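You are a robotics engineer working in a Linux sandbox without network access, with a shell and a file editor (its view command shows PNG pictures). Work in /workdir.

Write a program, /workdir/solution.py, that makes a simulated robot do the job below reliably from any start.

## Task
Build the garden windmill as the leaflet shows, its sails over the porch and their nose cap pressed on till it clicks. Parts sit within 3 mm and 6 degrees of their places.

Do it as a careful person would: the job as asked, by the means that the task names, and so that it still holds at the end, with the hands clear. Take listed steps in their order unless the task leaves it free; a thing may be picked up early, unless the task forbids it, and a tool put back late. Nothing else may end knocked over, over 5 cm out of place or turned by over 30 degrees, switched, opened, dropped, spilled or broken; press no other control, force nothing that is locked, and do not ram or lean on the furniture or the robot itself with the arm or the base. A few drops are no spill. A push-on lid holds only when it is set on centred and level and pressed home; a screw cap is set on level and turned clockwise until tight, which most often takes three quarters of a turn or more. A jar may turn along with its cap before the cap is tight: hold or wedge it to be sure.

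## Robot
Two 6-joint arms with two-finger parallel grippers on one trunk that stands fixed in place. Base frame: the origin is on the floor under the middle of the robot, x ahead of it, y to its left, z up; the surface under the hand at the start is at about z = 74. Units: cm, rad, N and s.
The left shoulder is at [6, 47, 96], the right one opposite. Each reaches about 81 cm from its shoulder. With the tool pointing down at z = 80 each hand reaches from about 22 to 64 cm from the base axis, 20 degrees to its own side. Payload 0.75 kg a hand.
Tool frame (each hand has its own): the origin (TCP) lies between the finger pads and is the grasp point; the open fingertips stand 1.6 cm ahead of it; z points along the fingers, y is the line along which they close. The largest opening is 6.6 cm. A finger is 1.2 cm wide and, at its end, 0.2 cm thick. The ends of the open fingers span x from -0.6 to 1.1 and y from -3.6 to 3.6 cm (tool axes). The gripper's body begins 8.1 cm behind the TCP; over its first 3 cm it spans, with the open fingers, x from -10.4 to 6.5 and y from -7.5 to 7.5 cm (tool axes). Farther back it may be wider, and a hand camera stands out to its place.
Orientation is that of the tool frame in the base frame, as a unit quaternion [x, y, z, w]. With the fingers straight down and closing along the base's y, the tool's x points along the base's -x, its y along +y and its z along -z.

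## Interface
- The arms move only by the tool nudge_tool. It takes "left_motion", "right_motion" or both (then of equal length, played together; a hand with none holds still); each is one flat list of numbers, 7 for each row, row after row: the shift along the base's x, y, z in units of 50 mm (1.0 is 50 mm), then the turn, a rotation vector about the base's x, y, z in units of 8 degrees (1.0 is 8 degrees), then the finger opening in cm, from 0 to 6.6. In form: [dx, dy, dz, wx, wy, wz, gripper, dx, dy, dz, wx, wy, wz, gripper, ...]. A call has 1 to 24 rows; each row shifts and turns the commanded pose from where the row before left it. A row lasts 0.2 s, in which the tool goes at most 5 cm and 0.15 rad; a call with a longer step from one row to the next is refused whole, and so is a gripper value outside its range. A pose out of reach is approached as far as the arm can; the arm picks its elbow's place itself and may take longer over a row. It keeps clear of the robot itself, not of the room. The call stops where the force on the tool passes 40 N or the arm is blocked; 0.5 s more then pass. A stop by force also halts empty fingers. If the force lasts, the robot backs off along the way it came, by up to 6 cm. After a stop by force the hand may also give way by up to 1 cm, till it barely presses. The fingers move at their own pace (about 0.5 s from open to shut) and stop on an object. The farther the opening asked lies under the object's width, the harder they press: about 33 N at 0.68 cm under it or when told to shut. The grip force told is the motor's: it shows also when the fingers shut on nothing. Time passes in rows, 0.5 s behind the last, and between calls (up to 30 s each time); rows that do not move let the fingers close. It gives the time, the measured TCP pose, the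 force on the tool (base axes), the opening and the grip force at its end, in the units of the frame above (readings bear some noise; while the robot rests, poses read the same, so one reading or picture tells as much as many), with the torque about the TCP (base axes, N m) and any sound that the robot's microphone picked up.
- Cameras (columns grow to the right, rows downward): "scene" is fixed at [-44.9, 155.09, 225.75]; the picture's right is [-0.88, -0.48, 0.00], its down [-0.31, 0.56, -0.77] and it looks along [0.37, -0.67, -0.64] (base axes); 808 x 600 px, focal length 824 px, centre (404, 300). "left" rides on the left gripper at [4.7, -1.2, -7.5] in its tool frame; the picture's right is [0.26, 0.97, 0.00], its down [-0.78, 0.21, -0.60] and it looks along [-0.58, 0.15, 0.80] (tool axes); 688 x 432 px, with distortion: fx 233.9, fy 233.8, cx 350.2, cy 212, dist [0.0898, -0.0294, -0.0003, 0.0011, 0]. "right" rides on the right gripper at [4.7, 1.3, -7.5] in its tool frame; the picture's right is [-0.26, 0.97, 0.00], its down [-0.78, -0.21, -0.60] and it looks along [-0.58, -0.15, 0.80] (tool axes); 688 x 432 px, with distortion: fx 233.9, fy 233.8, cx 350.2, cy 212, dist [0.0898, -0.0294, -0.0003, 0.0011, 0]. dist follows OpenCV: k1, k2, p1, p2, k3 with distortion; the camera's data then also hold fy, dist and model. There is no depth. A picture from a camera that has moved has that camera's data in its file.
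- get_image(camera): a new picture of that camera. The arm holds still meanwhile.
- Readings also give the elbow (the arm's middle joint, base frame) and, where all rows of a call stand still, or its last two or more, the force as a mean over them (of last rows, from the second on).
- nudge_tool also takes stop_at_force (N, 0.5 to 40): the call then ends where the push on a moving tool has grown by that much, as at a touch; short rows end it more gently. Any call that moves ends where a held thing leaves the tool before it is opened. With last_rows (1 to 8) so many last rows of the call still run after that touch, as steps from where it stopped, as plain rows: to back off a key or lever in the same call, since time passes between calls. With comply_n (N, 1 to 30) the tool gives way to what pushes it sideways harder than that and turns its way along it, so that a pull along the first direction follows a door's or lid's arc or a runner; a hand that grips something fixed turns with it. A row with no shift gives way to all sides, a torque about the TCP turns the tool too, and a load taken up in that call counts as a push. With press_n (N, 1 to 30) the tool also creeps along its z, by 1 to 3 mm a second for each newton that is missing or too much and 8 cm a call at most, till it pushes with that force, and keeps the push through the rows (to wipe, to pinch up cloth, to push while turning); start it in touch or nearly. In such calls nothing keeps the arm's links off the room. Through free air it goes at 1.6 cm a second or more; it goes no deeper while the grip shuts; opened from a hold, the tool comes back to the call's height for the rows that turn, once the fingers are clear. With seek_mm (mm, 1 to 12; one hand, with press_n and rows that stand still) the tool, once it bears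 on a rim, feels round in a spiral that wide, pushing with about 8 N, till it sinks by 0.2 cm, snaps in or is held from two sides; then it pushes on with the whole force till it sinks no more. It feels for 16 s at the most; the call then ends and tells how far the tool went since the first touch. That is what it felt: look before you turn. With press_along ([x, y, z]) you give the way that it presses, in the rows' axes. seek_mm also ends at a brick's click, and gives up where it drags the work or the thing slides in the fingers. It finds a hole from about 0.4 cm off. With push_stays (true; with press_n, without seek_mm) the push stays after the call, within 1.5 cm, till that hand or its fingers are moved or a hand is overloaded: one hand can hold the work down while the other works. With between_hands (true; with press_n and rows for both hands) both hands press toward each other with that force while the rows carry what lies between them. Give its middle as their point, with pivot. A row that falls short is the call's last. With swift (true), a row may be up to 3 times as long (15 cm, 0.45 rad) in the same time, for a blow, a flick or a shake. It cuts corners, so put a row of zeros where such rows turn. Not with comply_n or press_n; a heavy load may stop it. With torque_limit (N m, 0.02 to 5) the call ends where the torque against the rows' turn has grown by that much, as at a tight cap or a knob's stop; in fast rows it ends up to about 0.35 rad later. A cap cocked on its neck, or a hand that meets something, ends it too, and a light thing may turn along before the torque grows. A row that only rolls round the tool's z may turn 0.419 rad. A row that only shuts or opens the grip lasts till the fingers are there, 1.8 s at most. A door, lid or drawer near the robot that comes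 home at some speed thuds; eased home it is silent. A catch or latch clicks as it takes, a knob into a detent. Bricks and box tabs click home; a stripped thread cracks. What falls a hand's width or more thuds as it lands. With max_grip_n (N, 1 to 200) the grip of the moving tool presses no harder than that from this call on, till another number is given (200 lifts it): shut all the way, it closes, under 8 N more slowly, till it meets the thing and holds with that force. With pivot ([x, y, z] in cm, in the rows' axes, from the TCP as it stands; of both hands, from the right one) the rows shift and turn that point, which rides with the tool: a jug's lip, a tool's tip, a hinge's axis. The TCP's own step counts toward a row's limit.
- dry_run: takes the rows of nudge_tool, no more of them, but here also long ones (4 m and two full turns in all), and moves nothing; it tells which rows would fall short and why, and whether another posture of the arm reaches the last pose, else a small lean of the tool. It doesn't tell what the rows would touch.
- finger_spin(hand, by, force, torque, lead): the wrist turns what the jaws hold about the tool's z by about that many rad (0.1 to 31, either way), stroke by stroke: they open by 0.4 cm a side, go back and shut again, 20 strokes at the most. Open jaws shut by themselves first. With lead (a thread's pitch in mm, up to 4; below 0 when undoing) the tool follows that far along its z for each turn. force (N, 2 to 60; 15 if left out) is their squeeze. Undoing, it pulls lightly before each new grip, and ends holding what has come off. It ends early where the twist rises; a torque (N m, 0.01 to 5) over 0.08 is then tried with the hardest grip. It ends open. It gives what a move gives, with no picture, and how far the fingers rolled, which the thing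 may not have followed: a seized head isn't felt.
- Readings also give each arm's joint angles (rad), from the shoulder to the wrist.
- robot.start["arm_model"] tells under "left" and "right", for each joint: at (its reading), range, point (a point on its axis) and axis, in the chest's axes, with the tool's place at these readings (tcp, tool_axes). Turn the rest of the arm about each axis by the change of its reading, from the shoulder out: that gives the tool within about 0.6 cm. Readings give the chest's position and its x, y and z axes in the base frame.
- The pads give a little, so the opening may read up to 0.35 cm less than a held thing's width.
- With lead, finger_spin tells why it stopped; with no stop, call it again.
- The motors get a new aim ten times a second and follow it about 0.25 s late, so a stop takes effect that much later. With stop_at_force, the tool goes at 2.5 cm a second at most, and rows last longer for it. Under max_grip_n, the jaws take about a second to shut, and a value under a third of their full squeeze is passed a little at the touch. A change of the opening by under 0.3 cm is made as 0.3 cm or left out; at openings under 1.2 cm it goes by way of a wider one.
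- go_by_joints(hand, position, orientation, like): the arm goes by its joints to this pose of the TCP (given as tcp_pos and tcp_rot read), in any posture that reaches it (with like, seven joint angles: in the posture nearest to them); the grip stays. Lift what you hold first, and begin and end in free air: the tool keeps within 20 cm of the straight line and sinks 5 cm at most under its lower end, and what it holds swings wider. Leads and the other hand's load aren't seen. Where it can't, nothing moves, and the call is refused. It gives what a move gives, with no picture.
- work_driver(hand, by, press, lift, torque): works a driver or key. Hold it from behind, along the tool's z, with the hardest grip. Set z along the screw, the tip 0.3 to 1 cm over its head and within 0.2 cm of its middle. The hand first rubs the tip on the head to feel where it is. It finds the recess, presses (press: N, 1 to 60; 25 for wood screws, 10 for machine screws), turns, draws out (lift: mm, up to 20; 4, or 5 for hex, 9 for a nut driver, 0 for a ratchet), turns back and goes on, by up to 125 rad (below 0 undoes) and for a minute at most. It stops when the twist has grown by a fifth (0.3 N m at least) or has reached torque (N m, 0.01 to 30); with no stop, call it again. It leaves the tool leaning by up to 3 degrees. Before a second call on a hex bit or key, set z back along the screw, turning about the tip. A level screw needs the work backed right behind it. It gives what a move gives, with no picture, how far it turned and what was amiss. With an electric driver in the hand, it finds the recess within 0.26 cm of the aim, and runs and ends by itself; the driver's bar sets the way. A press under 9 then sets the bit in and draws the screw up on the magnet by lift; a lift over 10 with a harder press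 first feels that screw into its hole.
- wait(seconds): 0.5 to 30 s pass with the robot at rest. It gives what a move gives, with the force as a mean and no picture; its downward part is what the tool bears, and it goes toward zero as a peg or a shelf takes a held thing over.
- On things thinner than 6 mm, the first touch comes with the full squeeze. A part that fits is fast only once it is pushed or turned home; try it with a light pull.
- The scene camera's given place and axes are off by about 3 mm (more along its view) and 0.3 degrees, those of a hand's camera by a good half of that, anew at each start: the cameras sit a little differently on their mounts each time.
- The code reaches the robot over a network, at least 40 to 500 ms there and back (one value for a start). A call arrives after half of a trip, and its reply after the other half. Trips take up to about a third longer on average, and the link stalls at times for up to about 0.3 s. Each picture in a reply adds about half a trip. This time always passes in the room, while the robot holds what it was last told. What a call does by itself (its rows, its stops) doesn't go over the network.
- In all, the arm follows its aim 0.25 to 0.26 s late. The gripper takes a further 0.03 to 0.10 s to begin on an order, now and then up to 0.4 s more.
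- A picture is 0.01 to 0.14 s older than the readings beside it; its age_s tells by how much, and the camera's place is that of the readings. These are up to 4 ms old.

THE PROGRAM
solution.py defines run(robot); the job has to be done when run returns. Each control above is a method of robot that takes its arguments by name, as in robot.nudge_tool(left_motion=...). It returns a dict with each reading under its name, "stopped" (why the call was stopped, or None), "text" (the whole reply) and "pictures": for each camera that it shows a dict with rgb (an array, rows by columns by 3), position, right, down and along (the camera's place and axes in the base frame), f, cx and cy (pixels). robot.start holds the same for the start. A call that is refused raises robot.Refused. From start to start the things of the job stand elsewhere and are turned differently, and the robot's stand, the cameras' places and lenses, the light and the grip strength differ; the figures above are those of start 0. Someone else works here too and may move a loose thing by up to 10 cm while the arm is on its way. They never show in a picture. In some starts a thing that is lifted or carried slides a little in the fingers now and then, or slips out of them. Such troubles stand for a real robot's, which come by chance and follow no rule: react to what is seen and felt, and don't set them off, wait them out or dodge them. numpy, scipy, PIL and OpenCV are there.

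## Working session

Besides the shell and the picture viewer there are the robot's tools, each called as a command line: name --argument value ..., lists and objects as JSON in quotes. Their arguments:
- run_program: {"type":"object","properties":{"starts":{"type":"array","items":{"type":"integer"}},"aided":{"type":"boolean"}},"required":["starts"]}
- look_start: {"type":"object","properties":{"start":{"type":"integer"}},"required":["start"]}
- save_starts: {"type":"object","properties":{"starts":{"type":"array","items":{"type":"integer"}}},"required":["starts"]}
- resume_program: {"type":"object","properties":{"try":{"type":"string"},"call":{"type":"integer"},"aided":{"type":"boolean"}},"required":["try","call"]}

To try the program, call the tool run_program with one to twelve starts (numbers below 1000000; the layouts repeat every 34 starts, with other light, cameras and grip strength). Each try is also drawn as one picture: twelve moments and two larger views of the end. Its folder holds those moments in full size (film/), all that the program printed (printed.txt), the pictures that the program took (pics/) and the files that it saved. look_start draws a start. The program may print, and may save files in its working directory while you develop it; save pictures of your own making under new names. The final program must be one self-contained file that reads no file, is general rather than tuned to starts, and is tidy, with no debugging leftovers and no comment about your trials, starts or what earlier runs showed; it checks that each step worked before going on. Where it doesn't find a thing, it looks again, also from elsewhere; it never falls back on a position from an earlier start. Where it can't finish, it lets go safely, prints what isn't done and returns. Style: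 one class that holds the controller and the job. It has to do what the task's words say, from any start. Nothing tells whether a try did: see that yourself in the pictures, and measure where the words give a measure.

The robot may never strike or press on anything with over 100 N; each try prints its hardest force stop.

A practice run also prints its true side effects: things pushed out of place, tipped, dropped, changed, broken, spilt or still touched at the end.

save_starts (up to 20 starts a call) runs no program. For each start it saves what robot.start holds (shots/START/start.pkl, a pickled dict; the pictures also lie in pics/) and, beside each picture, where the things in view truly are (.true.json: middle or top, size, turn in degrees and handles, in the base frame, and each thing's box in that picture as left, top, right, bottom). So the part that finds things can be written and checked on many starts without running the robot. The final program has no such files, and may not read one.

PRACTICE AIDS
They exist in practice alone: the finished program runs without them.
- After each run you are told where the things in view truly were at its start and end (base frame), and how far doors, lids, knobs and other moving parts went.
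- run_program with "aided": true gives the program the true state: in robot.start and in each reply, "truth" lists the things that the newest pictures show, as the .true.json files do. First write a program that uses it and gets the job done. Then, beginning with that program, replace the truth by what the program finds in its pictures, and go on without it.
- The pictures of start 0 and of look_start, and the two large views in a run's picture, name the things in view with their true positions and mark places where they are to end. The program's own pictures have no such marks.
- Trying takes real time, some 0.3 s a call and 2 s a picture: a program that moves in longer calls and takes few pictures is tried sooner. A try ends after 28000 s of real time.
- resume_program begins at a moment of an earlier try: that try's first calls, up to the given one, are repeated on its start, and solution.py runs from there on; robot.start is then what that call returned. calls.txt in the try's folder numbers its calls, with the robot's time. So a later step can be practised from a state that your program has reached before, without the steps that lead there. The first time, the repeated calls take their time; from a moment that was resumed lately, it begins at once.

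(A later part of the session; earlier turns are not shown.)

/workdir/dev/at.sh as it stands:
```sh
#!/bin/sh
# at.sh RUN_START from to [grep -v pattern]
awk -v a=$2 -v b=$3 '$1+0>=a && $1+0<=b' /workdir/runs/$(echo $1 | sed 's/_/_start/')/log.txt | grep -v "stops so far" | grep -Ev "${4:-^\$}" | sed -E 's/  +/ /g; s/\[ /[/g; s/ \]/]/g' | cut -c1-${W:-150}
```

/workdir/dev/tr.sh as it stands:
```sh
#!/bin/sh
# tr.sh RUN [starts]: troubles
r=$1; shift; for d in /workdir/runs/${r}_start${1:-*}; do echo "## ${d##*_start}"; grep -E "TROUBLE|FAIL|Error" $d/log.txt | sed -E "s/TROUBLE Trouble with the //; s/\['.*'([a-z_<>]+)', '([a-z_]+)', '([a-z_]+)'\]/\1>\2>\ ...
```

run_program --starts '[181,182,183,184,185,186,187,188,189,190,191,192]'

```text
start 181: the program ran to its end; ended at 1336 s after 1122 calls; force stops 0; side effects: none; picture: runs/053_start181/film.png
truly, at the start (base frame, cm): windmill foot middle [50.7, -17.3, 77.6], turned -102.0 degrees; porch middle [29.5, -16.1, 75.9], turned 151.0 degrees; stage deck middle [64.1, 12.4, 75.6], turned -97.0 degrees; white railing middle [34.1, 10.1, 76.6], turned -105.0 degrees; white railing middle [32.3, 3.3, 76.6], turned -105.0 degrees; white railing middle [37.3, 9.2, 76.6], turned -105.0 degrees; white railing middle [35.5, 2.4, 76.6], turned -105.0 degrees; white railing middle [40.6, 8.3, 76.6], turned -105.0 degrees; white railing middle [38.8, 1.6, 76.6], turned -105.0 degrees; white railing middle [43.9, 7.4, 76.6], turned -105.0 degrees; white railing middle [42.1, 0.7, 76.6], turned -105.0 degrees; large thatched storey middle [63.8, 33.6, 76.9], turned 125.0 degrees; medium thatched storey middle [49.9, 19.6, 76.8], turned -105.0 degrees; small thatched storey middle [46.8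, 32.0, 76.7], turned -165.0 degrees; green cap floor middle [28.9, -39.3, 75.3], turned -101.0 degrees; windshaft middle [30.6, -53.5, 80.0], turned -77.0 degrees
truly, at the end (base frame, cm): windmill foot middle [35.9, -13.4, 77.6], turned 0.0 degrees; stage deck middle [35.9, -13.4, 81.4], turned -179.0 degrees; white railing middle [36.0, -21.1, 82.2], turned 1.0 degrees; white railing middle [41.4, -18.8, 82.2], turned -134.0 degrees; white railing middle [43.6, -13.3, 82.2], turned -89.0 degrees; white railing middle [41.3, -7.9, 82.2], turned -44.0 degrees; white railing middle [35.8, -5.7, 82.2], turned 1.0 degrees; white railing middle [30.4, -8.1, 82.2], turned -134.0 degrees; white railing middle [28.2, -13.4, 82.2], turned -89.0 degrees; white railing middle [30.5, -18.9, 82.2], turned 136.0 degrees; large thatched storey middle [35.9, -13.4, 84.5], turned 91.0 degrees; medium thatched storey middle [36.0, -13.3, 88.8], turned -89.0 degrees; small thatched storey middle [36.0, -13.3, 92.9], turned -179.0 degrees; green cap floor middle [36.0, -13.3, 95.5], turned 0.0 degrees; cap roof middle [36.0, -13.3, 98.0], turned -1.0 degrees; cream sail pair middle [36.0, -18.6, 96.8], turned 180.0 degrees
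The windmill is built and its nose cap has clicked.

start 182: the program ran to its end; ended at 1653 s after 1167 calls; force stops 0; side effects: none; picture: runs/053_start182/film.png
truly, at the start (base frame, cm): windmill foot middle [56.5, -0.1, 77.6], turned 109.0 degrees; porch middle [45.6, -4.5, 75.9], turned 62.0 degrees; stage deck middle [48.3, 23.7, 75.6], turned -71.0 degrees; white railing middle [24.6, 22.4, 76.6], turned -81.0 degrees; white railing middle [25.7, 15.5, 76.6], turned -81.0 degrees; white railing middle [28.0, 22.9, 76.6], turned -81.0 degrees; white railing middle [29.0, 16.0, 76.6], turned -81.0 degrees; white railing middle [31.3, 23.4, 76.6], turned -81.0 degrees; white railing middle [32.4, 16.5, 76.6], turned -81.0 degrees; white railing middle [34.7, 24.0, 76.6], turned -81.0 degrees; white railing middle [35.8, 17.0, 76.6], turned -81.0 degrees; large thatched storey middle [57.9, 45.8, 76.9], turned 68.0 degrees; medium thatched storey middle [32.4, 37.8, 76.8], turned 46.0 degrees; small thatched storey middle [28.8, 1.5, 76.7], turned -12.0 degrees; green cap floor middle [38.2, -14.3, 75.3], turned 157.0 degrees; windshaft middle [42.7, -36.0, 80.0], turned -79.0 degrees
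truly, at the end (base frame, cm): windmill foot middle [36.0, 2.7, 77.6], turned 25.0 degrees; stage deck middle [36.0, 2.8, 81.4], turned -155.0 degrees; white railing middle [33.4, -4.5, 82.2], turned 160.0 degrees; white railing middle [29.0, -0.5, 82.2], turned -65.0 degrees; white railing middle [28.7, 5.4, 82.2], turned 70.0 degrees; white railing middle [32.7, 9.7, 82.2], turned -155.0 degrees; white railing middle [38.6, 10.0, 82.2], turned -20.0 degrees; white railing middle [43.0, 6.0, 82.2], turned -65.0 degrees; white railing middle [43.2, 0.2, 82.2], turned 70.0 degrees; white railing middle [39.2, -4.2, 82.2], turned 25.0 degrees; large thatched storey middle [36.0, 2.8, 84.5], turned 25.0 degrees; medium thatched storey middle [36.0, 2.8, 88.8], turned 115.0 degrees; small thatched storey middle [36.0, 2.7, 92.9], turned -64.0 degrees; green cap floor middle [36.0, 2.8, 95.5], turned 25.0 degrees; cap roof middle [36.0, 2.8, 98.0], turned 24.0 degrees; cream sail pair middle [38.2, -1.9, 96.8], turned -155.0 degrees
The windmill is built and its nose cap has clicked.

start 183: the program ran to its end; ended at 1394 s after 1080 calls; force stops 0; side effects: none; picture: runs/053_start183/film.png
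truly, at the start (base frame, cm): windmill foot middle [50.5, -4.9, 77.6], turned 153.0 degrees; porch middle [29.6, -26.4, 75.9], turned 71.0 degrees; stage deck middle [55.1, 16.8, 75.6], turned -1.0 degrees; white railing middle [29.8, 21.7, 76.6], turned -74.0 degrees; white railing middle [31.8, 15.0, 76.6], turned -74.0 degrees; white railing middle [33.1, 22.6, 76.6], turned -74.0 degrees; white railing middle [35.1, 15.9, 76.6], turned -74.0 degrees; white railing middle [36.4, 23.6, 76.6], turned -74.0 degrees; white railing middle [38.3, 16.9, 76.6], turned -74.0 degrees; white railing middle [39.6, 24.5, 76.6], turned -74.0 degrees; white railing middle [41.6, 17.8, 76.6], turned -74.0 degrees; large thatched storey middle [72.5, 36.4, 76.9], turned -167.0 degrees; medium thatched storey middle [56.6, 36.0, 76.8], turned -86.0 degrees; small thatched storey middle [38.6, 40.1, 76.7], turned 67.0 degrees; green cap floor middle [32.9, -8.5, 75.3], turned -166.0 degrees; windshaft middle [29.4, -39.3, 80.0], turned -97.0 degrees
truly, at the end (base frame, cm): windmill foot middle [33.5, -0.8, 77.6], turned 20.0 degrees; stage deck middle [33.5, -0.8, 81.4], turned -70.0 degrees; white railing middle [30.2, -7.7, 82.2], turned 155.0 degrees; white railing middle [26.3, -3.4, 82.2], turned -70.0 degrees; white railing middle [26.5, 2.5, 82.2], turned 65.0 degrees; white railing middle [30.9, 6.5, 82.2], turned -160.0 degrees; white railing middle [36.8, 6.2, 82.2], turned -26.0 degrees; white railing middle [40.7, 1.8, 82.2], turned -70.0 degrees; white railing middle [40.4, -4.1, 82.2], turned 65.0 degrees; white railing middle [36.1, -8.1, 82.2], turned 20.0 degrees; large thatched storey middle [33.5, -0.8, 84.5], turned -160.0 degrees; medium thatched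 storey middle [33.5, -0.8, 88.8], turned -160.0 degrees; small thatched storey middle [33.5, -0.7, 92.9], turned 110.0 degrees; green cap floor middle [33.5, -0.6, 95.5], turned 20.0 degrees; cap roof middle [33.5, -0.7, 98.0], turned 20.0 degrees; cream sail pair middle [35.3, -5.6, 96.8], turned 20.0 degrees
The windmill is built and its nose cap has clicked.

start 184: the program ran to its end; ended at 1359 s after 1147 calls; force stops 0; side effects: none; picture: runs/053_start184/film.png
truly, at the start (base frame, cm): windmill foot middle [52.0, -3.1, 77.6], turned -99.0 degrees; porch middle [51.0, 25.3, 75.9], turned -30.0 degrees; stage deck middle [64.7, 13.1, 75.6], turned -101.0 degrees; white railing middle [38.5, 20.9, 76.6], turned -106.0 degrees; white railing middle [36.6, 14.2, 76.6], turned -106.0 degrees; white railing middle [41.8, 20.0, 76.6], turned -106.0 degrees; white railing middle [39.8, 13.3, 76.6], turned -106.0 degrees; white railing middle [45.1, 19.0, 76.6], turned -106.0 degrees; white railing middle [43.1, 12.3, 76.6], turned -106.0 degrees; white railing middle [48.3, 18.0, 76.6], turned -106.0 degrees; white railing middle [46.4, 11.3, 76.6], turned -106.0 degrees; large thatched storey middle [74.9, 30.9, 76.9], turned -105.0 degrees; medium thatched storey middle [59.1, 32.9, 76.8], turned -72.0 degrees; small thatched storey middle [49.5, 42.2, 76.7], turned -96.0 degrees; green cap floor middle [34.7, -4.1, 75.3], turned -73.0 degrees; windshaft middle [34.8, -29.7, 80.0], turned -115.0 degrees
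truly, at the end (base frame, cm): windmill foot middle [36.3, -6.5, 77.6], turned -4.0 degrees; stage deck middle [36.3, -6.5, 81.4], turned 177.0 degrees; white railing middle [35.8, -14.2, 82.2], turned -3.0 degrees; white railing middle [41.4, -12.2, 82.2], turned -138.0 degrees; white railing middle [44.0, -6.9, 82.2], turned -94.0 degrees; white railing middle [42.1, -1.4, 82.2], turned -48.0 degrees; white railing middle [36.7, 1.2, 82.2], turned -3.0 degrees; white railing middle [31.1, -0.8, 82.2], turned -138.0 degrees; white railing middle [28.6, -6.0, 82.2], turned -93.0 degrees; white railing middle [30.5, -11.6, 82.2], turned -48.0 degrees; large thatched storey middle [36.3, -6.5, 84.5], turned 177.0 degrees; medium thatched storey middle [36.3, -6.5, 88.8], turned -94.0 degrees; small thatched storey middle [36.3, -6.5, 92.9], turned -94.0 degrees; green cap floor middle [36.3, -6.4, 95.5], turned -4.0 degrees; cap roof middle [36.3, -6.5, 98.0], turned -4.0 degrees; cream sail pair middle [36.0, -11.7, 96.8], turned 177.0 degrees
The windmill is built and its nose cap has clicked.

start 185: the program ran to its end; ended at 2849 s after 3178 calls; force stops 0; side effects: none; picture: runs/053_start185/film.png
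truly, at the start (base frame, cm): windmill foot middle [55.6, -3.9, 77.6], turned 12.0 degrees; porch middle [41.1, -10.2, 75.9], turned -160.0 degrees; stage deck middle [55.9, 19.5, 75.6], turned 173.0 degrees; white railing middle [34.0, 26.7, 76.6], turned -133.0 degrees; white railing middle [29.2, 21.6, 76.6], turned -133.0 degrees; white railing middle [36.5, 24.4, 76.6], turned -133.0 degrees; white railing middle [31.7, 19.3, 76.6], turned -133.0 degrees; white railing middle [39.0, 22.1, 76.6], turned -133.0 degrees; white railing middle [34.2, 17.0, 76.6], turned -133.0 degrees; white railing middle [41.5, 19.7, 76.6], turned -133.0 degrees; white railing middle [36.7, 14.6, 76.6], turned -133.0 degrees; large thatched storey middle [61.7, 38.3, 76.9], turned -172.0 degrees; medium thatched storey middle [47.3, 51.1, 76.8], turned 42.0 degrees; small thatched storey middle [31.8, 46.6, 76.7], turned 27.0 degrees; green cap floor middle [30.7, 0.9, 75.3], turned 24.0 degrees; windshaft middle [30.8, -38.6, 80.0], turned -87.0 degrees
truly, at the end (base frame, cm): windmill foot middle [39.4, 1.9, 77.6], turned 0.0 degrees; porch middle [47.4, -42.8, 75.9], turned -155.0 degrees; stage deck middle [55.9, 19.5, 75.6], turned 173.0 degrees; white railing middle [34.0, 26.7, 76.6], turned -133.0 degrees; white railing middle [29.2, 21.6, 76.6], turned -133.0 degrees; white railing middle [36.5, 24.4, 76.6], turned -133.0 degrees; white railing middle [31.7, 19.3, 76.6], turned -133.0 degrees; white railing middle [39.0, 22.1, 76.6], turned -133.0 degrees; white railing middle [34.2, 17.0, 76.6], turned -133.0 degrees; white railing middle [41.5, 19.7, 76.6], turned -133.0 degrees; white railing middle [36.7, 14.6, 76.6], turned -133.0 degrees; large thatched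 storey middle [61.7, 38.3, 76.9], turned -172.0 degrees; medium thatched storey middle [47.3, 51.1, 76.8], turned 42.0 degrees; small thatched storey middle [31.8, 46.6, 76.7], turned 27.0 degrees; green cap floor middle [44.8, 35.4, 75.3], turned -69.0 degrees; windshaft middle [30.8, -38.6, 80.0], turned -87.0 degrees
Not done: porch, deck, railing 1, railing 2, railing 3, railing 4, railing 5, railing 6, railing 7, railing 8, large, medium, small, floor, shaft, roof, cream, red, nose, finial.

start 186: the program ran to its end; ended at 1343 s after 1201 calls; force stops 0; side effects: none; picture: runs/053_start186/film.png
truly, at the start (base frame, cm): windmill foot middle [49.8, -6.5, 77.6], turned 172.0 degrees; porch middle [31.7, 3.0, 75.9], turned -151.0 degrees; stage deck middle [63.1, 11.9, 75.6], turned -109.0 degrees; white railing middle [35.5, 17.4, 76.6], turned -104.0 degrees; white railing middle [33.8, 10.6, 76.6], turned -104.0 degrees; white railing middle [38.8, 16.6, 76.6], turned -104.0 degrees; white railing middle [37.1, 9.8, 76.6], turned -104.0 degrees; white railing middle [42.1, 15.8, 76.6], turned -104.0 degrees; white railing middle [40.4, 9.0, 76.6], turned -104.0 degrees; white railing middle [45.4, 15.0, 76.6], turned -104.0 degrees; white railing middle [43.7, 8.2, 76.6], turned -104.0 degrees; large thatched storey middle [74.3, 35.0, 76.9], turned -66.0 degrees; medium thatched storey middle [50.6, 35.9, 76.8], turned 3.0 degrees; small thatched storey middle [39.0, 30.4, 76.7], turned -100.0 degrees; green cap floor middle [34.1, -14.6, 75.3], turned -110.0 degrees; windshaft middle [31.8, -44.0, 80.0], turned -99.0 degrees
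truly, at the end (base frame, cm): windmill foot middle [36.5, -7.2, 77.6], turned 2.0 degrees; stage deck middle [36.5, -7.1, 81.4], turned -178.0 degrees; white railing middle [36.7, -14.8, 82.2], turned -178.0 degrees; white railing middle [42.1, -12.4, 82.2], turned -133.0 degrees; white railing middle [44.2, -7.0, 82.2], turned -88.0 degrees; white railing middle [41.8, -1.5, 82.2], turned -43.0 degrees; white railing middle [36.3, 0.6, 82.2], turned 2.0 degrees; white railing middle [31.0, -1.8, 82.2], turned -133.0 degrees; white railing middle [28.8, -7.4, 82.2], turned -88.0 degrees; white railing middle [31.2, -12.7, 82.2], turned -43.0 degrees; large thatched storey middle [36.5, -7.1, 84.5], turned -178.0 degrees; medium thatched storey middle [36.6, -7.1, 88.8], turned 2.0 degrees; small thatched storey middle [36.6, -7.1, 92.9], turned 93.0 degrees; green cap floor middle [36.6, -7.1, 95.5], turned 3.0 degrees; cap roof middle [36.6, -7.1, 98.0], turned 3.0 degrees; cream sail pair middle [36.8, -12.3, 96.8], turned -177.0 degrees
The windmill is built and its nose cap has clicked.

start 187: the program ran to its end; ended at 1219 s after 991 calls; force stops 0; side effects: none; picture: runs/053_start187/film.png
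truly, at the start (base frame, cm): windmill foot middle [58.9, -8.4, 77.6], turned 58.0 degrees; porch middle [32.5, -22.8, 75.9], turned -154.0 degrees; stage deck middle [60.3, 15.4, 75.6], turned -93.0 degrees; white railing middle [32.8, 19.5, 76.6], turned -93.0 degrees; white railing middle [32.5, 12.5, 76.6], turned -93.0 degrees; white railing middle [36.2, 19.3, 76.6], turned -93.0 degrees; white railing middle [35.9, 12.3, 76.6], turned -93.0 degrees; white railing middle [39.6, 19.1, 76.6], turned -93.0 degrees; white railing middle [39.3, 12.2, 76.6], turned -93.0 degrees; white railing middle [43.0, 19.0, 76.6], turned -93.0 degrees; white railing middle [42.7, 12.0, 76.6], turned -93.0 degrees; large thatched storey middle [52.5, 42.4, 76.9], turned -91.0 degrees; medium thatched storey middle [47.4, 31.6, 76.8], turned -89.0 degrees; small thatched storey middle [33.6, 33.6, 76.7], turned -33.0 degrees; green cap floor middle [36.1, -10.9, 75.3], turned -2.0 degrees; windshaft middle [37.4, -47.6, 80.0], turned -106.0 degrees
truly, at the end (base frame, cm): windmill foot middle [36.9, -1.1, 77.6], turned -1.0 degrees; stage deck middle [36.9, -1.1, 81.4], turned -180.0 degrees; white railing middle [31.5, -6.6, 82.2], turned 135.0 degrees; white railing middle [29.2, -1.1, 82.2], turned -90.0 degrees; white railing middle [31.4, 4.3, 82.2], turned 45.0 degrees; white railing middle [36.9, 6.6, 82.2], turned 180.0 degrees; white railing middle [42.3, 4.4, 82.2], turned 135.0 degrees; white railing middle [44.6, -1.1, 82.2], turned -90.0 degrees; white railing middle [42.3, -6.5, 82.2], turned 45.0 degrees; large thatched storey middle [36.9, -1.1, 84.5], turned -90.0 degrees; medium thatched storey middle [36.9, -1.1, 88.8], turned 90.0 degrees; small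 thatched storey middle [36.9, -1.1, 92.9], turned 89.0 degrees; green cap floor middle [37.0, -1.0, 95.5], turned -2.0 degrees; cap roof middle [37.0, -1.0, 98.0], turned -2.0 degrees; cream sail pair middle [36.9, -6.3, 96.8], turned 179.0 degrees; red sail pair middle [36.8, -7.5, 96.8], turned 86.0 degrees
The windmill is built and its nose cap has clicked.

start 188: the program ran to its end; ended at 1319 s after 1156 calls; force stops 0; side effects: none; picture: runs/053_start188/film.png
truly, at the start (base frame, cm): windmill foot middle [50.2, -5.1, 77.6], turned -75.0 degrees; porch middle [36.6, -15.6, 75.9], turned -87.0 degrees; stage deck middle [55.2, 14.8, 75.6], turned -80.0 degrees; white railing middle [27.4, 15.4, 76.6], turned -93.0 degrees; white railing middle [27.0, 8.4, 76.6], turned -93.0 degrees; white railing middle [30.8, 15.2, 76.6], turned -93.0 degrees; white railing middle [30.4, 8.2, 76.6], turned -93.0 degrees; white railing middle [34.2, 15.0, 76.6], turned -93.0 degrees; white railing middle [33.8, 8.0, 76.6], turned -93.0 degrees; white railing middle [37.6, 14.8, 76.6], turned -93.0 degrees; white railing middle [37.2, 7.8, 76.6], turned -93.0 degrees; large thatched storey middle [59.6, 35.3, 76.9], turned 153.0 degrees; medium thatched storey middle [36.6, 31.6, 76.8], turned 106.0 degrees; small thatched storey middle [26.8, 28.0, 76.7], turned 95.0 degrees; green cap floor middle [36.4, -27.1, 75.3], turned 167.0 degrees; windshaft middle [52.9, -49.4, 80.0], turned -96.0 degrees
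truly, at the end (base frame, cm): windmill foot middle [36.0, -9.7, 77.6], turned -118.0 degrees; porch middle [30.9, -7.1, 77.3], turned -118.0 degrees; stage deck middle [36.0, -9.7, 81.4], turned -117.0 degrees; white railing middle [33.6, -2.4, 82.2], turned -162.0 degrees; white railing middle [39.5, -2.9, 82.2], turned 153.0 degrees; white railing middle [43.3, -7.3, 82.2], turned -72.0 degrees; white railing middle [42.8, -13.2, 82.2], turned -117.0 degrees; white railing middle [38.4, -17.0, 82.2], turned -161.0 degrees; white railing middle [32.5, -16.6, 82.2], turned -27.0 degrees; white railing middle [28.7, -12.1, 82.2], turned -72.0 degrees; white railing middle [29.1, -6.2, 82.2], turned -117.0 degrees; large thatched storey middle [36.0, -9.7, 84.5], turned 63.0 degrees; medium thatched storey middle [36.1, -9.7, 88.8], turned -27.0 degrees; small thatched storey middle [36.1, -9.7, 92.9], turned -118.0 degrees; green cap floor middle [36.1, -9.7, 95.5], turned -118.0 degrees; cap roof middle [36.0, -9.8, 98.0], turned -118.0 degrees
The windmill is built and its nose cap has clicked.

start 189: the program ran to its end; ended at 1329 s after 1111 calls; force stops 0; side effects: none; picture: runs/053_start189/film.png
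truly, at the start (base frame, cm): windmill foot middle [43.0, 8.5, 77.6], turned 62.0 degrees; porch middle [37.6, 26.8, 75.9], turned 110.0 degrees; stage deck middle [49.5, 31.0, 75.6], turned -76.0 degrees; white railing middle [22.1, 29.8, 76.6], turned -78.0 degrees; white railing middle [23.6, 23.0, 76.6], turned -78.0 degrees; white railing middle [25.5, 30.5, 76.6], turned -78.0 degrees; white railing middle [26.9, 23.7, 76.6], turned -78.0 degrees; white railing middle [28.8, 31.2, 76.6], turned -78.0 degrees; white railing middle [30.2, 24.4, 76.6], turned -78.0 degrees; white railing middle [32.1, 32.0, 76.6], turned -78.0 degrees; white railing middle [33.6, 25.1, 76.6], turned -78.0 degrees; large thatched storey middle [52.5, 48.6, 76.9], turned 57.0 degrees; medium thatched storey middle [35.3, 50.7, 76.8], turned 164.0 degrees; small thatched storey middle [22.7, 48.8, 76.7], turned -30.0 degrees; green cap floor middle [57.0, -33.5, 75.3], turned 88.0 degrees; windshaft middle [40.2, -26.9, 80.0], turned -100.0 degrees
truly, at the end (base frame, cm): windmill foot middle [33.6, 5.5, 77.6], turned 26.0 degrees; stage deck middle [33.6, 5.5, 81.4], turned 28.0 degrees; white railing middle [37.2, -1.3, 82.2], turned -153.0 degrees; white railing middle [41.0, 3.2, 82.2], turned 73.0 degrees; white railing middle [40.4, 9.0, 82.2], turned 118.0 degrees; white railing middle [35.9, 12.9, 82.2], turned -17.0 degrees; white railing middle [30.0, 12.4, 82.2], turned 28.0 degrees; white railing middle [26.2, 7.8, 82.2], turned -108.0 degrees; white railing middle [26.8, 1.9, 82.2], turned 118.0 degrees; white railing middle [31.3, -1.9, 82.2], turned 163.0 degrees; large thatched storey middle [33.6, 5.5, 84.5], turned 27.0 degrees; medium thatched storey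 middle [33.7, 5.5, 88.8], turned -153.0 degrees; small thatched storey middle [33.7, 5.5, 92.9], turned -154.0 degrees; green cap floor middle [33.7, 5.6, 95.5], turned 26.0 degrees; cap roof middle [33.7, 5.5, 98.0], turned 25.0 degrees; cream sail pair middle [36.0, 0.8, 96.8], turned -155.0 degrees
The windmill is built and its nose cap has clicked.

start 190: the program ran to its end; ended at 1261 s after 923 calls; force stops 0; side effects: none; picture: runs/053_start190/film.png
truly, at the start (base frame, cm): windmill foot middle [46.1, -1.0, 77.6], turned 22.0 degrees; porch middle [32.8, 6.1, 75.9], turned -133.0 degrees; stage deck middle [48.9, 20.2, 75.6], turned -100.0 degrees; white railing middle [21.7, 21.8, 76.6], turned -77.0 degrees; white railing middle [23.4, 15.0, 76.6], turned -77.0 degrees; white railing middle [25.0, 22.6, 76.6], turned -77.0 degrees; white railing middle [26.7, 15.8, 76.6], turned -77.0 degrees; white railing middle [28.3, 23.4, 76.6], turned -77.0 degrees; white railing middle [30.0, 16.5, 76.6], turned -77.0 degrees; white railing middle [31.6, 24.1, 76.6], turned -77.0 degrees; white railing middle [33.3, 17.3, 76.6], turned -77.0 degrees; large thatched storey middle [55.8, 38.8, 76.9], turned -27.0 degrees; medium thatched storey middle [39.6, 51.1, 76.8], turned 27.0 degrees; small thatched storey middle [40.6, 36.0, 76.7], turned 54.0 degrees; green cap floor middle [29.7, -12.5, 75.3], turned -65.0 degrees; windshaft middle [34.8, -36.9, 80.0], turned -73.0 degrees
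truly, at the end (base frame, cm): windmill foot middle [46.1, -1.0, 77.6], turned 22.0 degrees; stage deck middle [46.1, -1.0, 81.4], turned -68.0 degrees; white railing middle [49.0, -8.1, 82.2], turned 22.0 degrees; white railing middle [53.1, -4.0, 82.2], turned -113.0 degrees; white railing middle [53.2, 1.9, 82.2], turned 112.0 degrees; white railing middle [49.0, 6.1, 82.2], turned 158.0 degrees; white railing middle [43.2, 6.1, 82.2], turned -158.0 degrees; white railing middle [39.0, 2.0, 82.2], turned 67.0 degrees; white railing middle [39.0, -3.9, 82.2], turned 112.0 degrees; white railing middle [43.1, -8.0, 82.2], turned -23.0 degrees; large thatched storey middle [46.1, -1.0, 84.5], turned -157.0 degrees; medium thatched storey middle [46.1, -1.0, 88.8], turned 23.0 degrees; small thatched storey middle [46.1, -1.0, 92.9], turned 113.0 degrees; green cap floor middle [46.1, -0.9, 95.5], turned 22.0 degrees; cap roof middle [46.1, -0.9, 98.0], turned 22.0 degrees; cream sail pair middle [48.1, -5.8, 96.8], turned 22.0 degrees
The windmill is built and its nose cap has clicked.

start 191: the program ran to its end; ended at 1636 s after 1177 calls; force stops 0; side effects: none; picture: runs/053_start191/film.png
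truly, at the start (base frame, cm): windmill foot middle [55.3, -6.5, 77.6], turned -94.0 degrees; porch middle [44.6, 5.9, 75.9], turned 40.0 degrees; stage deck middle [59.7, 19.9, 75.6], turned -148.0 degrees; white railing middle [26.6, 13.4, 76.6], turned -92.0 degrees; white railing middle [26.3, 6.4, 76.6], turned -92.0 degrees; white railing middle [30.0, 13.3, 76.6], turned -92.0 degrees; white railing middle [29.7, 6.3, 76.6], turned -92.0 degrees; white railing middle [33.4, 13.1, 76.6], turned -92.0 degrees; white railing middle [33.1, 6.1, 76.6], turned -92.0 degrees; white railing middle [36.8, 13.0, 76.6], turned -92.0 degrees; white railing middle [36.5, 6.0, 76.6], turned -92.0 degrees; large thatched storey middle [55.8, 38.1, 76.9], turned -74.0 degrees; medium thatched storey middle [33.1, 26.3, 76.8], turned -83.0 degrees; small thatched storey middle [36.3, 43.0, 76.7], turned 66.0 degrees; green cap floor middle [30.5, -25.0, 75.3], turned 111.0 degrees; windshaft middle [38.2, -39.9, 80.0], turned -80.0 degrees
truly, at the end (base frame, cm): windmill foot middle [40.7, -10.7, 77.6], turned 19.0 degrees; stage deck middle [40.7, -10.7, 81.4], turned -160.0 degrees; white railing middle [37.4, -17.6, 82.2], turned 155.0 degrees; white railing middle [33.4, -13.2, 82.2], turned 110.0 degrees; white railing middle [33.7, -7.3, 82.2], turned 65.0 degrees; white railing middle [38.2, -3.3, 82.2], turned -160.0 degrees; white railing middle [44.0, -3.7, 82.2], turned 155.0 degrees; white railing middle [47.9, -8.0, 82.2], turned -70.0 degrees; white railing middle [47.6, -14.0, 82.2], turned -115.0 degrees; white railing middle [43.3, -17.9, 82.2], turned 20.0 degrees; large thatched storey middle [40.7, -10.6, 84.5], turned -70.0 degrees; medium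 thatched storey middle [40.8, -10.6, 88.8], turned -160.0 degrees; small thatched storey middle [40.8, -10.7, 92.9], turned -70.0 degrees; green cap floor middle [40.7, -10.6, 95.5], turned 19.0 degrees; windshaft middle [41.6, -13.0, 96.8], turned 19.0 degrees; cap roof middle [40.7, -10.7, 98.0], turned 19.0 degrees
The windmill is built and its nose cap has clicked.

start 192: the program ran to its end; ended at 1771 s after 1301 calls; force stops 0; side effects: none; picture: runs/053_start192/film.png
truly, at the start (base frame, cm): windmill foot middle [60.6, -8.5, 77.6], turned -81.0 degrees; porch middle [43.2, -16.2, 75.9], turned -154.0 degrees; stage deck middle [70.5, 13.2, 75.6], turned -104.0 degrees; white railing middle [39.1, 17.0, 76.6], turned -102.0 degrees; white railing middle [37.6, 10.2, 76.6], turned -102.0 degrees; white railing middle [42.4, 16.3, 76.6], turned -102.0 degrees; white railing middle [40.9, 9.4, 76.6], turned -102.0 degrees; white railing middle [45.7, 15.5, 76.6], turned -102.0 degrees; white railing middle [44.2, 8.7, 76.6], turned -102.0 degrees; white railing middle [49.0, 14.8, 76.6], turned -102.0 degrees; white railing middle [47.5, 8.0, 76.6], turned -102.0 degrees; large thatched storey middle [75.5, 28.5, 76.9], turned 154.0 degrees; medium thatched storey middle [61.0, 34.1, 76.8], turned -172.0 degrees; small thatched storey middle [45.8, 26.5, 76.7], turned 51.0 degrees; green cap floor middle [33.8, -17.2, 75.3], turned 168.0 degrees; windshaft middle [31.2, -46.4, 80.0], turned -107.0 degrees
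truly, at the end (base frame, cm): windmill foot middle [38.7, -6.8, 77.6], turned -3.0 degrees; stage deck middle [38.7, -6.7, 81.4], turned 176.0 degrees; white railing middle [38.0, -14.4, 82.6], turned 176.0 degrees; white railing middle [43.8, -12.6, 82.2], turned -139.0 degrees; white railing middle [46.4, -7.3, 82.2], turned -94.0 degrees; white railing middle [44.5, -1.7, 82.2], turned -49.0 degrees; white railing middle [39.3, 0.9, 82.2], turned -4.0 degrees; white railing middle [33.7, -0.9, 82.2], turned -139.0 degrees; white railing middle [31.1, -6.2, 82.2], turned -94.0 degrees; large thatched storey middle [38.7, -6.7, 84.5], turned 87.0 degrees; medium thatched storey middle [38.7, -6.7, 88.8], turned 177.0 degrees; small thatched storey middle [38.7, -6.7, 92.9], turned -93.0 degrees; green cap floor middle [38.8, -6.7, 95.5], turned -3.0 degrees; cap roof middle [38.8, -6.7, 98.0], turned -3.0 degrees; cream sail pair middle [38.4, -11.9, 96.8], turned 176.0 degrees; red sail pair middle [38.4, -13.2, 96.8], turned -105.0 degrees
The windmill is built and its nose cap has clicked.
```

```bash
cd /workdir; dev/tr.sh 053 | cut -c1-200 | head -60
```

```text
## 181
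84 foot: the foot is not where it was. ['place_foot', 'slide_foot', 'reach_for']
## 182
127 foot: the foot is not where it was. ['place_foot', 'slide_foot', 'reach_for']
## 183
## 184
## 185
390 porch: the porch does not go in. carry>deliver>insert 661 923 1146 1399 1668 1931 2181 2399 2637 2884 3158
## 186
833 floor: the move was cut short (stopped in row 8 (right hand): the held thing left the tool; the commanded pose is now the measured one). drive>drive>check_move
## 187
77 foot: the foot is not where it was. ['place_foot', 'slide_foot', 'reach_for']
## 188
## 189
591 small: the move was cut short (stopped in row 7 (left hand): the held thing left the tool; the commanded pose is now the measured one). drive>drive>check_move
896 red: the move was cut short (stopped in row 16 (right hand): the held thing left the tool; the commanded pose is now the measured one). drive>drive>check_move
## 190
## 191
## 192
1006 roof: the move was cut short (stopped in row 7 (right hand): the held thing left the tool; the commanded pose is now the measured one). drive>drive>check_move
```

```bash
cd /workdir; grep -v "look\|cand\|lower\|hover" runs/053_start185/log.txt | cut -c1-190 | head -90
```

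```text
26 facing deck [761.23   0.  ]
26 facing floor [  0.   959.38]
26 facing large [  0.   751.16]
26 facing medium [  0.   787.15]
26 facing small [  0.   564.62]
26 facing roof [ 0.   61.05]
26 facing porch [ 0.   61.55]
26 facing roof [ 0.   68.75]
26 facing floor [   0.   1141.91]
26 facing deck [   0.   1160.09]
26 facing small [  0.   560.38]
26 facing foot [   0.    980.8  1556.04 1514.94]
26 facing large [   0.   1055.77]
26 facing porch [  0.   146.01]
26 facing medium [  0.   915.31]
33 facing deck [  0.   599.16]
37 facing roof [  0.   738.58]
37 ===== site cpu 15
37 site [55.43 -3.94  0.22] [array([39.,  2., -0.])] ['porch', 'floor'] 19.24
37 plan porch to None skew 0.00 right 1.11 2.60 0.17
40 upset porch 1 [-0.03 -0.99  0.11 -0.   -0.    0.  ] 19.66
44 at grip [ 0.02 -0.1   0.15  0.    0.    0.  ]
47 held 2.48 [-0.    0.   -0.15 -0.   -0.    0.  ]
60 left porch True [-0.45 -0.29  0.08 -0.02  0.    0.  ]
60 plan floor to None skew 0.00 left 1.48 3.70 -0.00
67 at grip [-0.06 -0.03  0.06 -0.   -0.    0.  ]
70 held 3.68 [ 0.21  0.01 -0.03  0.   -0.01 -0.  ]
84 left floor True [-0.06 -0.05 -0.01 -0.01  0.01 -0.  ]
88 upset foot 1 [ 0.68  1.26  0.16  0.   -0.01 -0.01] 90.42
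92 at grip [ 0.02  0.08  0.12 -0.01  0.    0.  ]
93 slide [55.45 -3.91  0.22] [39.  2. -0.] 7 right 0.50
96 slid [-1.65  0.59 -0.02] [-1.29 -0.91] [53.65 -2.73  0.2 ] [-0.2   0.57  0.08 -0.   -0.   -0.  ] 2.98
99 slid [-3.29  1.18 -0.04] [-2.66 -1.68] [50.79 -1.87  0.14] [-0.44  0.56 -0.05 -0.   -0.01 -0.01] 2.98
109 at grip [-0.03  0.09  0.06 -0.   -0.   -0.  ]
110 slide [50.79 -1.87  0.14] [39.  2. -0.] 6 right 0.50
113 slid [-1.47  0.48 -0.02] [-1.21 -0.66] [49.39 -1.4   0.12] [-0.02  0.54  0.18 -0.01 -0.   -0.  ] 2.98
116 slid [-2.95  0.97 -0.04] [-2.47 -1.22] [46.55 -0.33  0.08] [-0.29  0.53  0.03 -0.   -0.01 -0.  ] 2.98
119 slid [-2.95  0.97 -0.04] [-2.5  -1.12] [43.86  0.7   0.04] [-0.52  0.52 -0.1  -0.   -0.01 -0.  ] 2.98
127 upset foot 1 [-0.65 -1.06 -0.03  0.   -0.    0.01] 76.25
131 at grip [ 0.03  0.05  0.03  0.    0.   -0.  ]
132 slide [43.86  0.7   0.04] [39.  2. -0.] 4 left 0.34
135 slid [-1.21  0.32 -0.01] [-0.34  1.2 ] [42.02  0.54  0.02] [-0.03 -0.02  0.01 -0.    0.01 -0.  ] 2.98
138 slid [-2.43  0.65 -0.02] [-0.63  2.42] [40.19  1.51  0.02] [-0.16 -0.02 -0.03 -0.    0.   -0.  ] 2.98
141 slid [-1.21  0.32 -0.01] [-0.3   1.21] [38.97  1.96  0.  ] [-0.19 -0.02 -0.04 -0.01  0.   -0.  ] 2.98
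145 site [38.97  1.96  0.  ] [] [] 8.75
145 ===== porch cpu 63
145 plan porch to foot skew 0.00 right 0.16 2.60 0.17
148 upset porch 1 [-1.13  0.41 -0.07 -0.01  0.   -0.  ] 20.08
152 at grip [ 0.05  0.06  0.01  0.    0.   -0.  ]
155 held 2.48 [-0.14 -0.   -0.08 -0.   -0.01 -0.  ]
160 upset porch 1 [-0.17 -0.76  0.33 -0.02 -0.02  0.  ] 5.93
161 jump porch [ 0.82 -0.22  0.37 -0.09  0.12 -0.04]
166 upset porch 1 [-0.   -0.24 -0.04 -0.07 -0.   -0.01] 12.35
169 upset porch 1 [-0.    0.02  0.16  0.24  0.05  0.  ] 1.95
170 jump porch [ 0.46 -0.02  0.18 -0.05 -0.25 -0.  ]
173 upset porch 1 [-0.08 -0.58  0.32  0.04  0.07 -0.01] 2.81
174 upset porch 1 [ 0.02  0.54 -0.29 -0.05 -0.03  0.01] 13.20
177 upset porch 1 [-0.1  -0.29  0.31  0.14  0.06 -0.02] 3.54
178 upset porch 1 [ 0.05  0.1  -0.45 -0.15 -0.02  0.01] 11.73
181 upset porch 1 [-0.    0.47 -0.21 -0.11 -0.   -0.  ] 1.86
182 jump porch [-0.52  0.07 -0.51 -0.08  0.14 -0.02]
187 upset porch 1 [-0.06 -0.25  0.47  0.11  0.04 -0.01] 2.51
188 upset porch 1 [ 0.03  0.06 -0.49 -0.14 -0.02 -0.  ] 12.57
191 upset porch 1 [-0.11 -0.53  0.29  0.03  0.05 -0.02] 4.13
192 upset porch 1 [ 0.02  0.41 -0.37 -0.05 -0.01  0.01] 10.32
195 upset porch 1 [-0.19 -0.52  0.3   0.03  0.06 -0.04] 2.89
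196 upset porch 1 [ 0.02  0.35 -0.47 -0.06 -0.    0.04] 13.16
203 upset porch 1 [ 0.01  0.53 -0.23 -0.09  0.   -0.01] 1.91
210 upset porch 1 [-0.06 -0.77  0.18  0.02  0.02  0.01] 14.78
213 upset porch 1 [-0.   -0.38  0.13  0.18 -0.    0.03] 1.81
214 upset porch 1 [ 0.09  0.51 -0.23 -0.12 -0.02 -0.02] 12.19
217 upset porch 1 [-0.09 -0.45 -0.22  0.17  0.03  0.02] 3.33
218 upset porch 1 [-0.02  0.45  0.19 -0.17 -0.01 -0.03] 13.01
231 upset porch 1 [ 0.06  1.12 -0.22  0.12 -0.01  0.01] 1.23
232 jump porch [-0.63  0.06 -0.52 -0.07 -0.09 -0.03]
235 upset porch 1 [-0.11 -0.81 -0.23  0.06  0.03 -0.  ] 1.69
236 upset porch 1 [-0.03  0.75  0.2  -0.08  0.   -0.01] 12.99
239 upset porch 1 [ 0.1  -0.83  0.08  0.01 -0.03  0.01] 1.76
240 upset porch 1 [-0.04  0.31  0.17 -0.18  0.01 -0.01] 6.24
243 upset porch 1 [ 0.08 -0.37 -0.04  0.16 -0.02  0.01] 3.47
244 upset porch 1 [-0.02  0.42  0.02 -0.16  0.01 -0.01] 8.48
247 upset porch 1 [ 0.06 -0.42 -0.11  0.17 -0.02  0.01] 2.92
248 upset porch 1 [-0.01  0.88 -0.18 -0.02  0.01 -0.  ] 15.50
258 upset porch 1 [-0.11 -0.72 -0.03  0.06  0.03  0.  ] 1.83
259 upset porch 1 [-0.01  0.54 -0.02 -0.11  0.01 -0.01] 7.14
264 upset porch 1 [ 0.13 -0.95  0.11 -0.01 -0.04  0.01] 2.14
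265 upset porch 1 [-0.03  0.95  0.13 -0.01  0.01 -0.01] 18.12
269 upset porch 1 [ 0.03  0.88 -0.37  0.03 -0.   -0.  ] 1.61
270 upset porch 1 [-0.02 -0.87  0.4  -0.04  0.01  0.  ] 10.77
276 upset porch 1 [ 0.04 -0.51  0.08  0.06 -0.01 -0.  ] 3.01
```

```bash
cd /workdir; W=200 dev/at.sh 053_185 37 62 | head -30;  W=200 dev/at.sh 053_185 145 172; cat dev/zoom.py; python dev/zoom.py 4 3 55 053_185:porch 40r 40 148r 148 160r 160 161r 161
```

```text
37 facing roof [0. 738.58]
37 ===== site cpu 15
37 site [55.43 -3.94 0.22] [array([39., 2., -0.])] ['porch', 'floor'] 19.24
37 plan porch to None skew 0.00 right 1.11 2.60 0.17
40 upset porch 1 [-0.03 -0.99 0.11 -0. -0. 0.] 19.66
40 look right roo:2 cre:17 foo:30 red:29 nos:3 blo:0 por:64
44 look right roo:2 cre:1 foo:43 por:61 nos:3 red:12
44 at grip [0.02 -0.1 0.15 0. 0. 0.]
47 look right foo:35 roo:1 cre:2 nos:3 red:25 por:21
47 held 2.48 [-0. 0. -0.15 -0. -0. 0.]
49 look right red:43 blo:17 cre:9 por:21
53 look right red:42 blo:14 cre:9 por:22
53 hover [0. 0. 0.35] [-0.01 0.01 0.3 -0. -0. 0.] [-0.03 -0.01 0.02]
54 lower [0.07 0.06 0.01 0. -0. 0.] [0. -0. 0.]
55 look right red:38 cre:10 blo:12 por:21
60 look right blo:17 red:33 cre:9 por:59
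60 left porch True [-0.45 -0.29 0.08 -0.02 0. 0.]
60 plan floor to None skew 0.00 left 1.48 3.70 -0.00
145 site [38.97 1.96 0.] [] [] 8.75
145 ===== porch cpu 63
145 plan porch to foot skew 0.00 right 0.16 2.60 0.17
148 upset porch 1 [-1.13 0.41 -0.07 -0.01 0. -0.] 20.08
148 look right red:1 cre:8 roo:1 por:62
152 look right red:14 cre:2 por:66
152 at grip [0.05 0.06 0.01 0. 0. -0.]
155 look right red:1 cre:3 por:19
155 held 2.48 [-0.14 -0. -0.08 -0. -0.01 -0.]
158 look right foo:1 cre:2 blo:4 fin:1 por:24
160 upset porch 1 [-0.17 -0.76 0.33 -0.02 -0.02 0.] 5.93
160 look left foo:52 dec:47 red:60 rac:43 cre:51 rai5:54 rai7:48 rai3:57 nos:66 por:45
161 jump porch [0.82 -0.22 0.37 -0.09 0.12 -0.04]
161 look right foo:3 cre:3 blo:8 fin:0 por:59
165 look left foo:49 dec:47 red:50 rac:45 cre:8 rai5:52 rai7:51 rai3:57 por:6
166 upset porch 1 [-0. -0.24 -0.04 -0.07 -0. -0.01] 12.35
166 look right foo:18 cre:4 blo:10 fin:1 por:77
166 hover [0. 0. 0.75] [0.01 -0.21 0.67 -0.07 -0. -0.01] [-0. -0.03 0.02]
169 upset porch 1 [-0. 0.02 0.16 0.24 0.05 0.] 1.95
169 look left foo:50 dec:47 red:51 rac:43 cre:5 rai5:55 rai7:53 rai3:61 por:30
170 jump porch [0.46 -0.02 0.18 -0.05 -0.25 -0.]
170 look right foo:21 cre:4 fin:0 por:69
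170 hover [0. 0. 0.75] [-0.08 -0.12 0.62 -0.02 0. -0.] [0.05 -0.02 0.03]
import cv2,numpy as np,pickle,sys
# zoom.py cols scale half RUN_START:name call[r]... : crops round a part
cols,sc,half=int(sys.argv[1]),float(sys.argv[2]),int(sys.argv[3]); ims=[]
for a in sys.argv[4:]:
    if ':' in a: run,name=a.split(':'); name=name.replace('-',' '); continue
    f='/workdir/runs/%s/v%04d'%(run.replace('_','_start'),int(a.rstrip('r'))); d=pickle.load(open(f+'.pkl','rb'))
    uv,q=[(uv,q) for n,uv,q in d['pts'] if n==name][0]; c=((uv.min(0)+uv.max(0))/2).astype(int)-half
    im=cv2.copyMakeBorder(cv2.imread(f+'.jpg'),200,200,200,200,0)[c[1]+200:c[1]+200+2*half,c[0]+200:c[0]+200+2*half]
    im=cv2.resize(im,None,fx=sc,fy=sc,interpolation=cv2.INTER_CUBIC)
    if a[-1]!='r':
        for p in (uv-c+.5)*sc-.5: cv2.circle(im,tuple(int(round(v*16)) for v in p),18,(255,0,255),-1,cv2.LINE_AA,4)
    cv2.putText(im,'%s:%s q%d'%(run[4:],a,100*q),(3,16),0,.6,(0,255,0),2); ims.append(im)
while len(ims)%cols: ims.append(ims[0]*0)
cv2.imwrite('/workdir/tmp/a.png',np.vstack([np.hstack(ims[i:i+cols]) for i in range(0,len(ims),cols)]))
```

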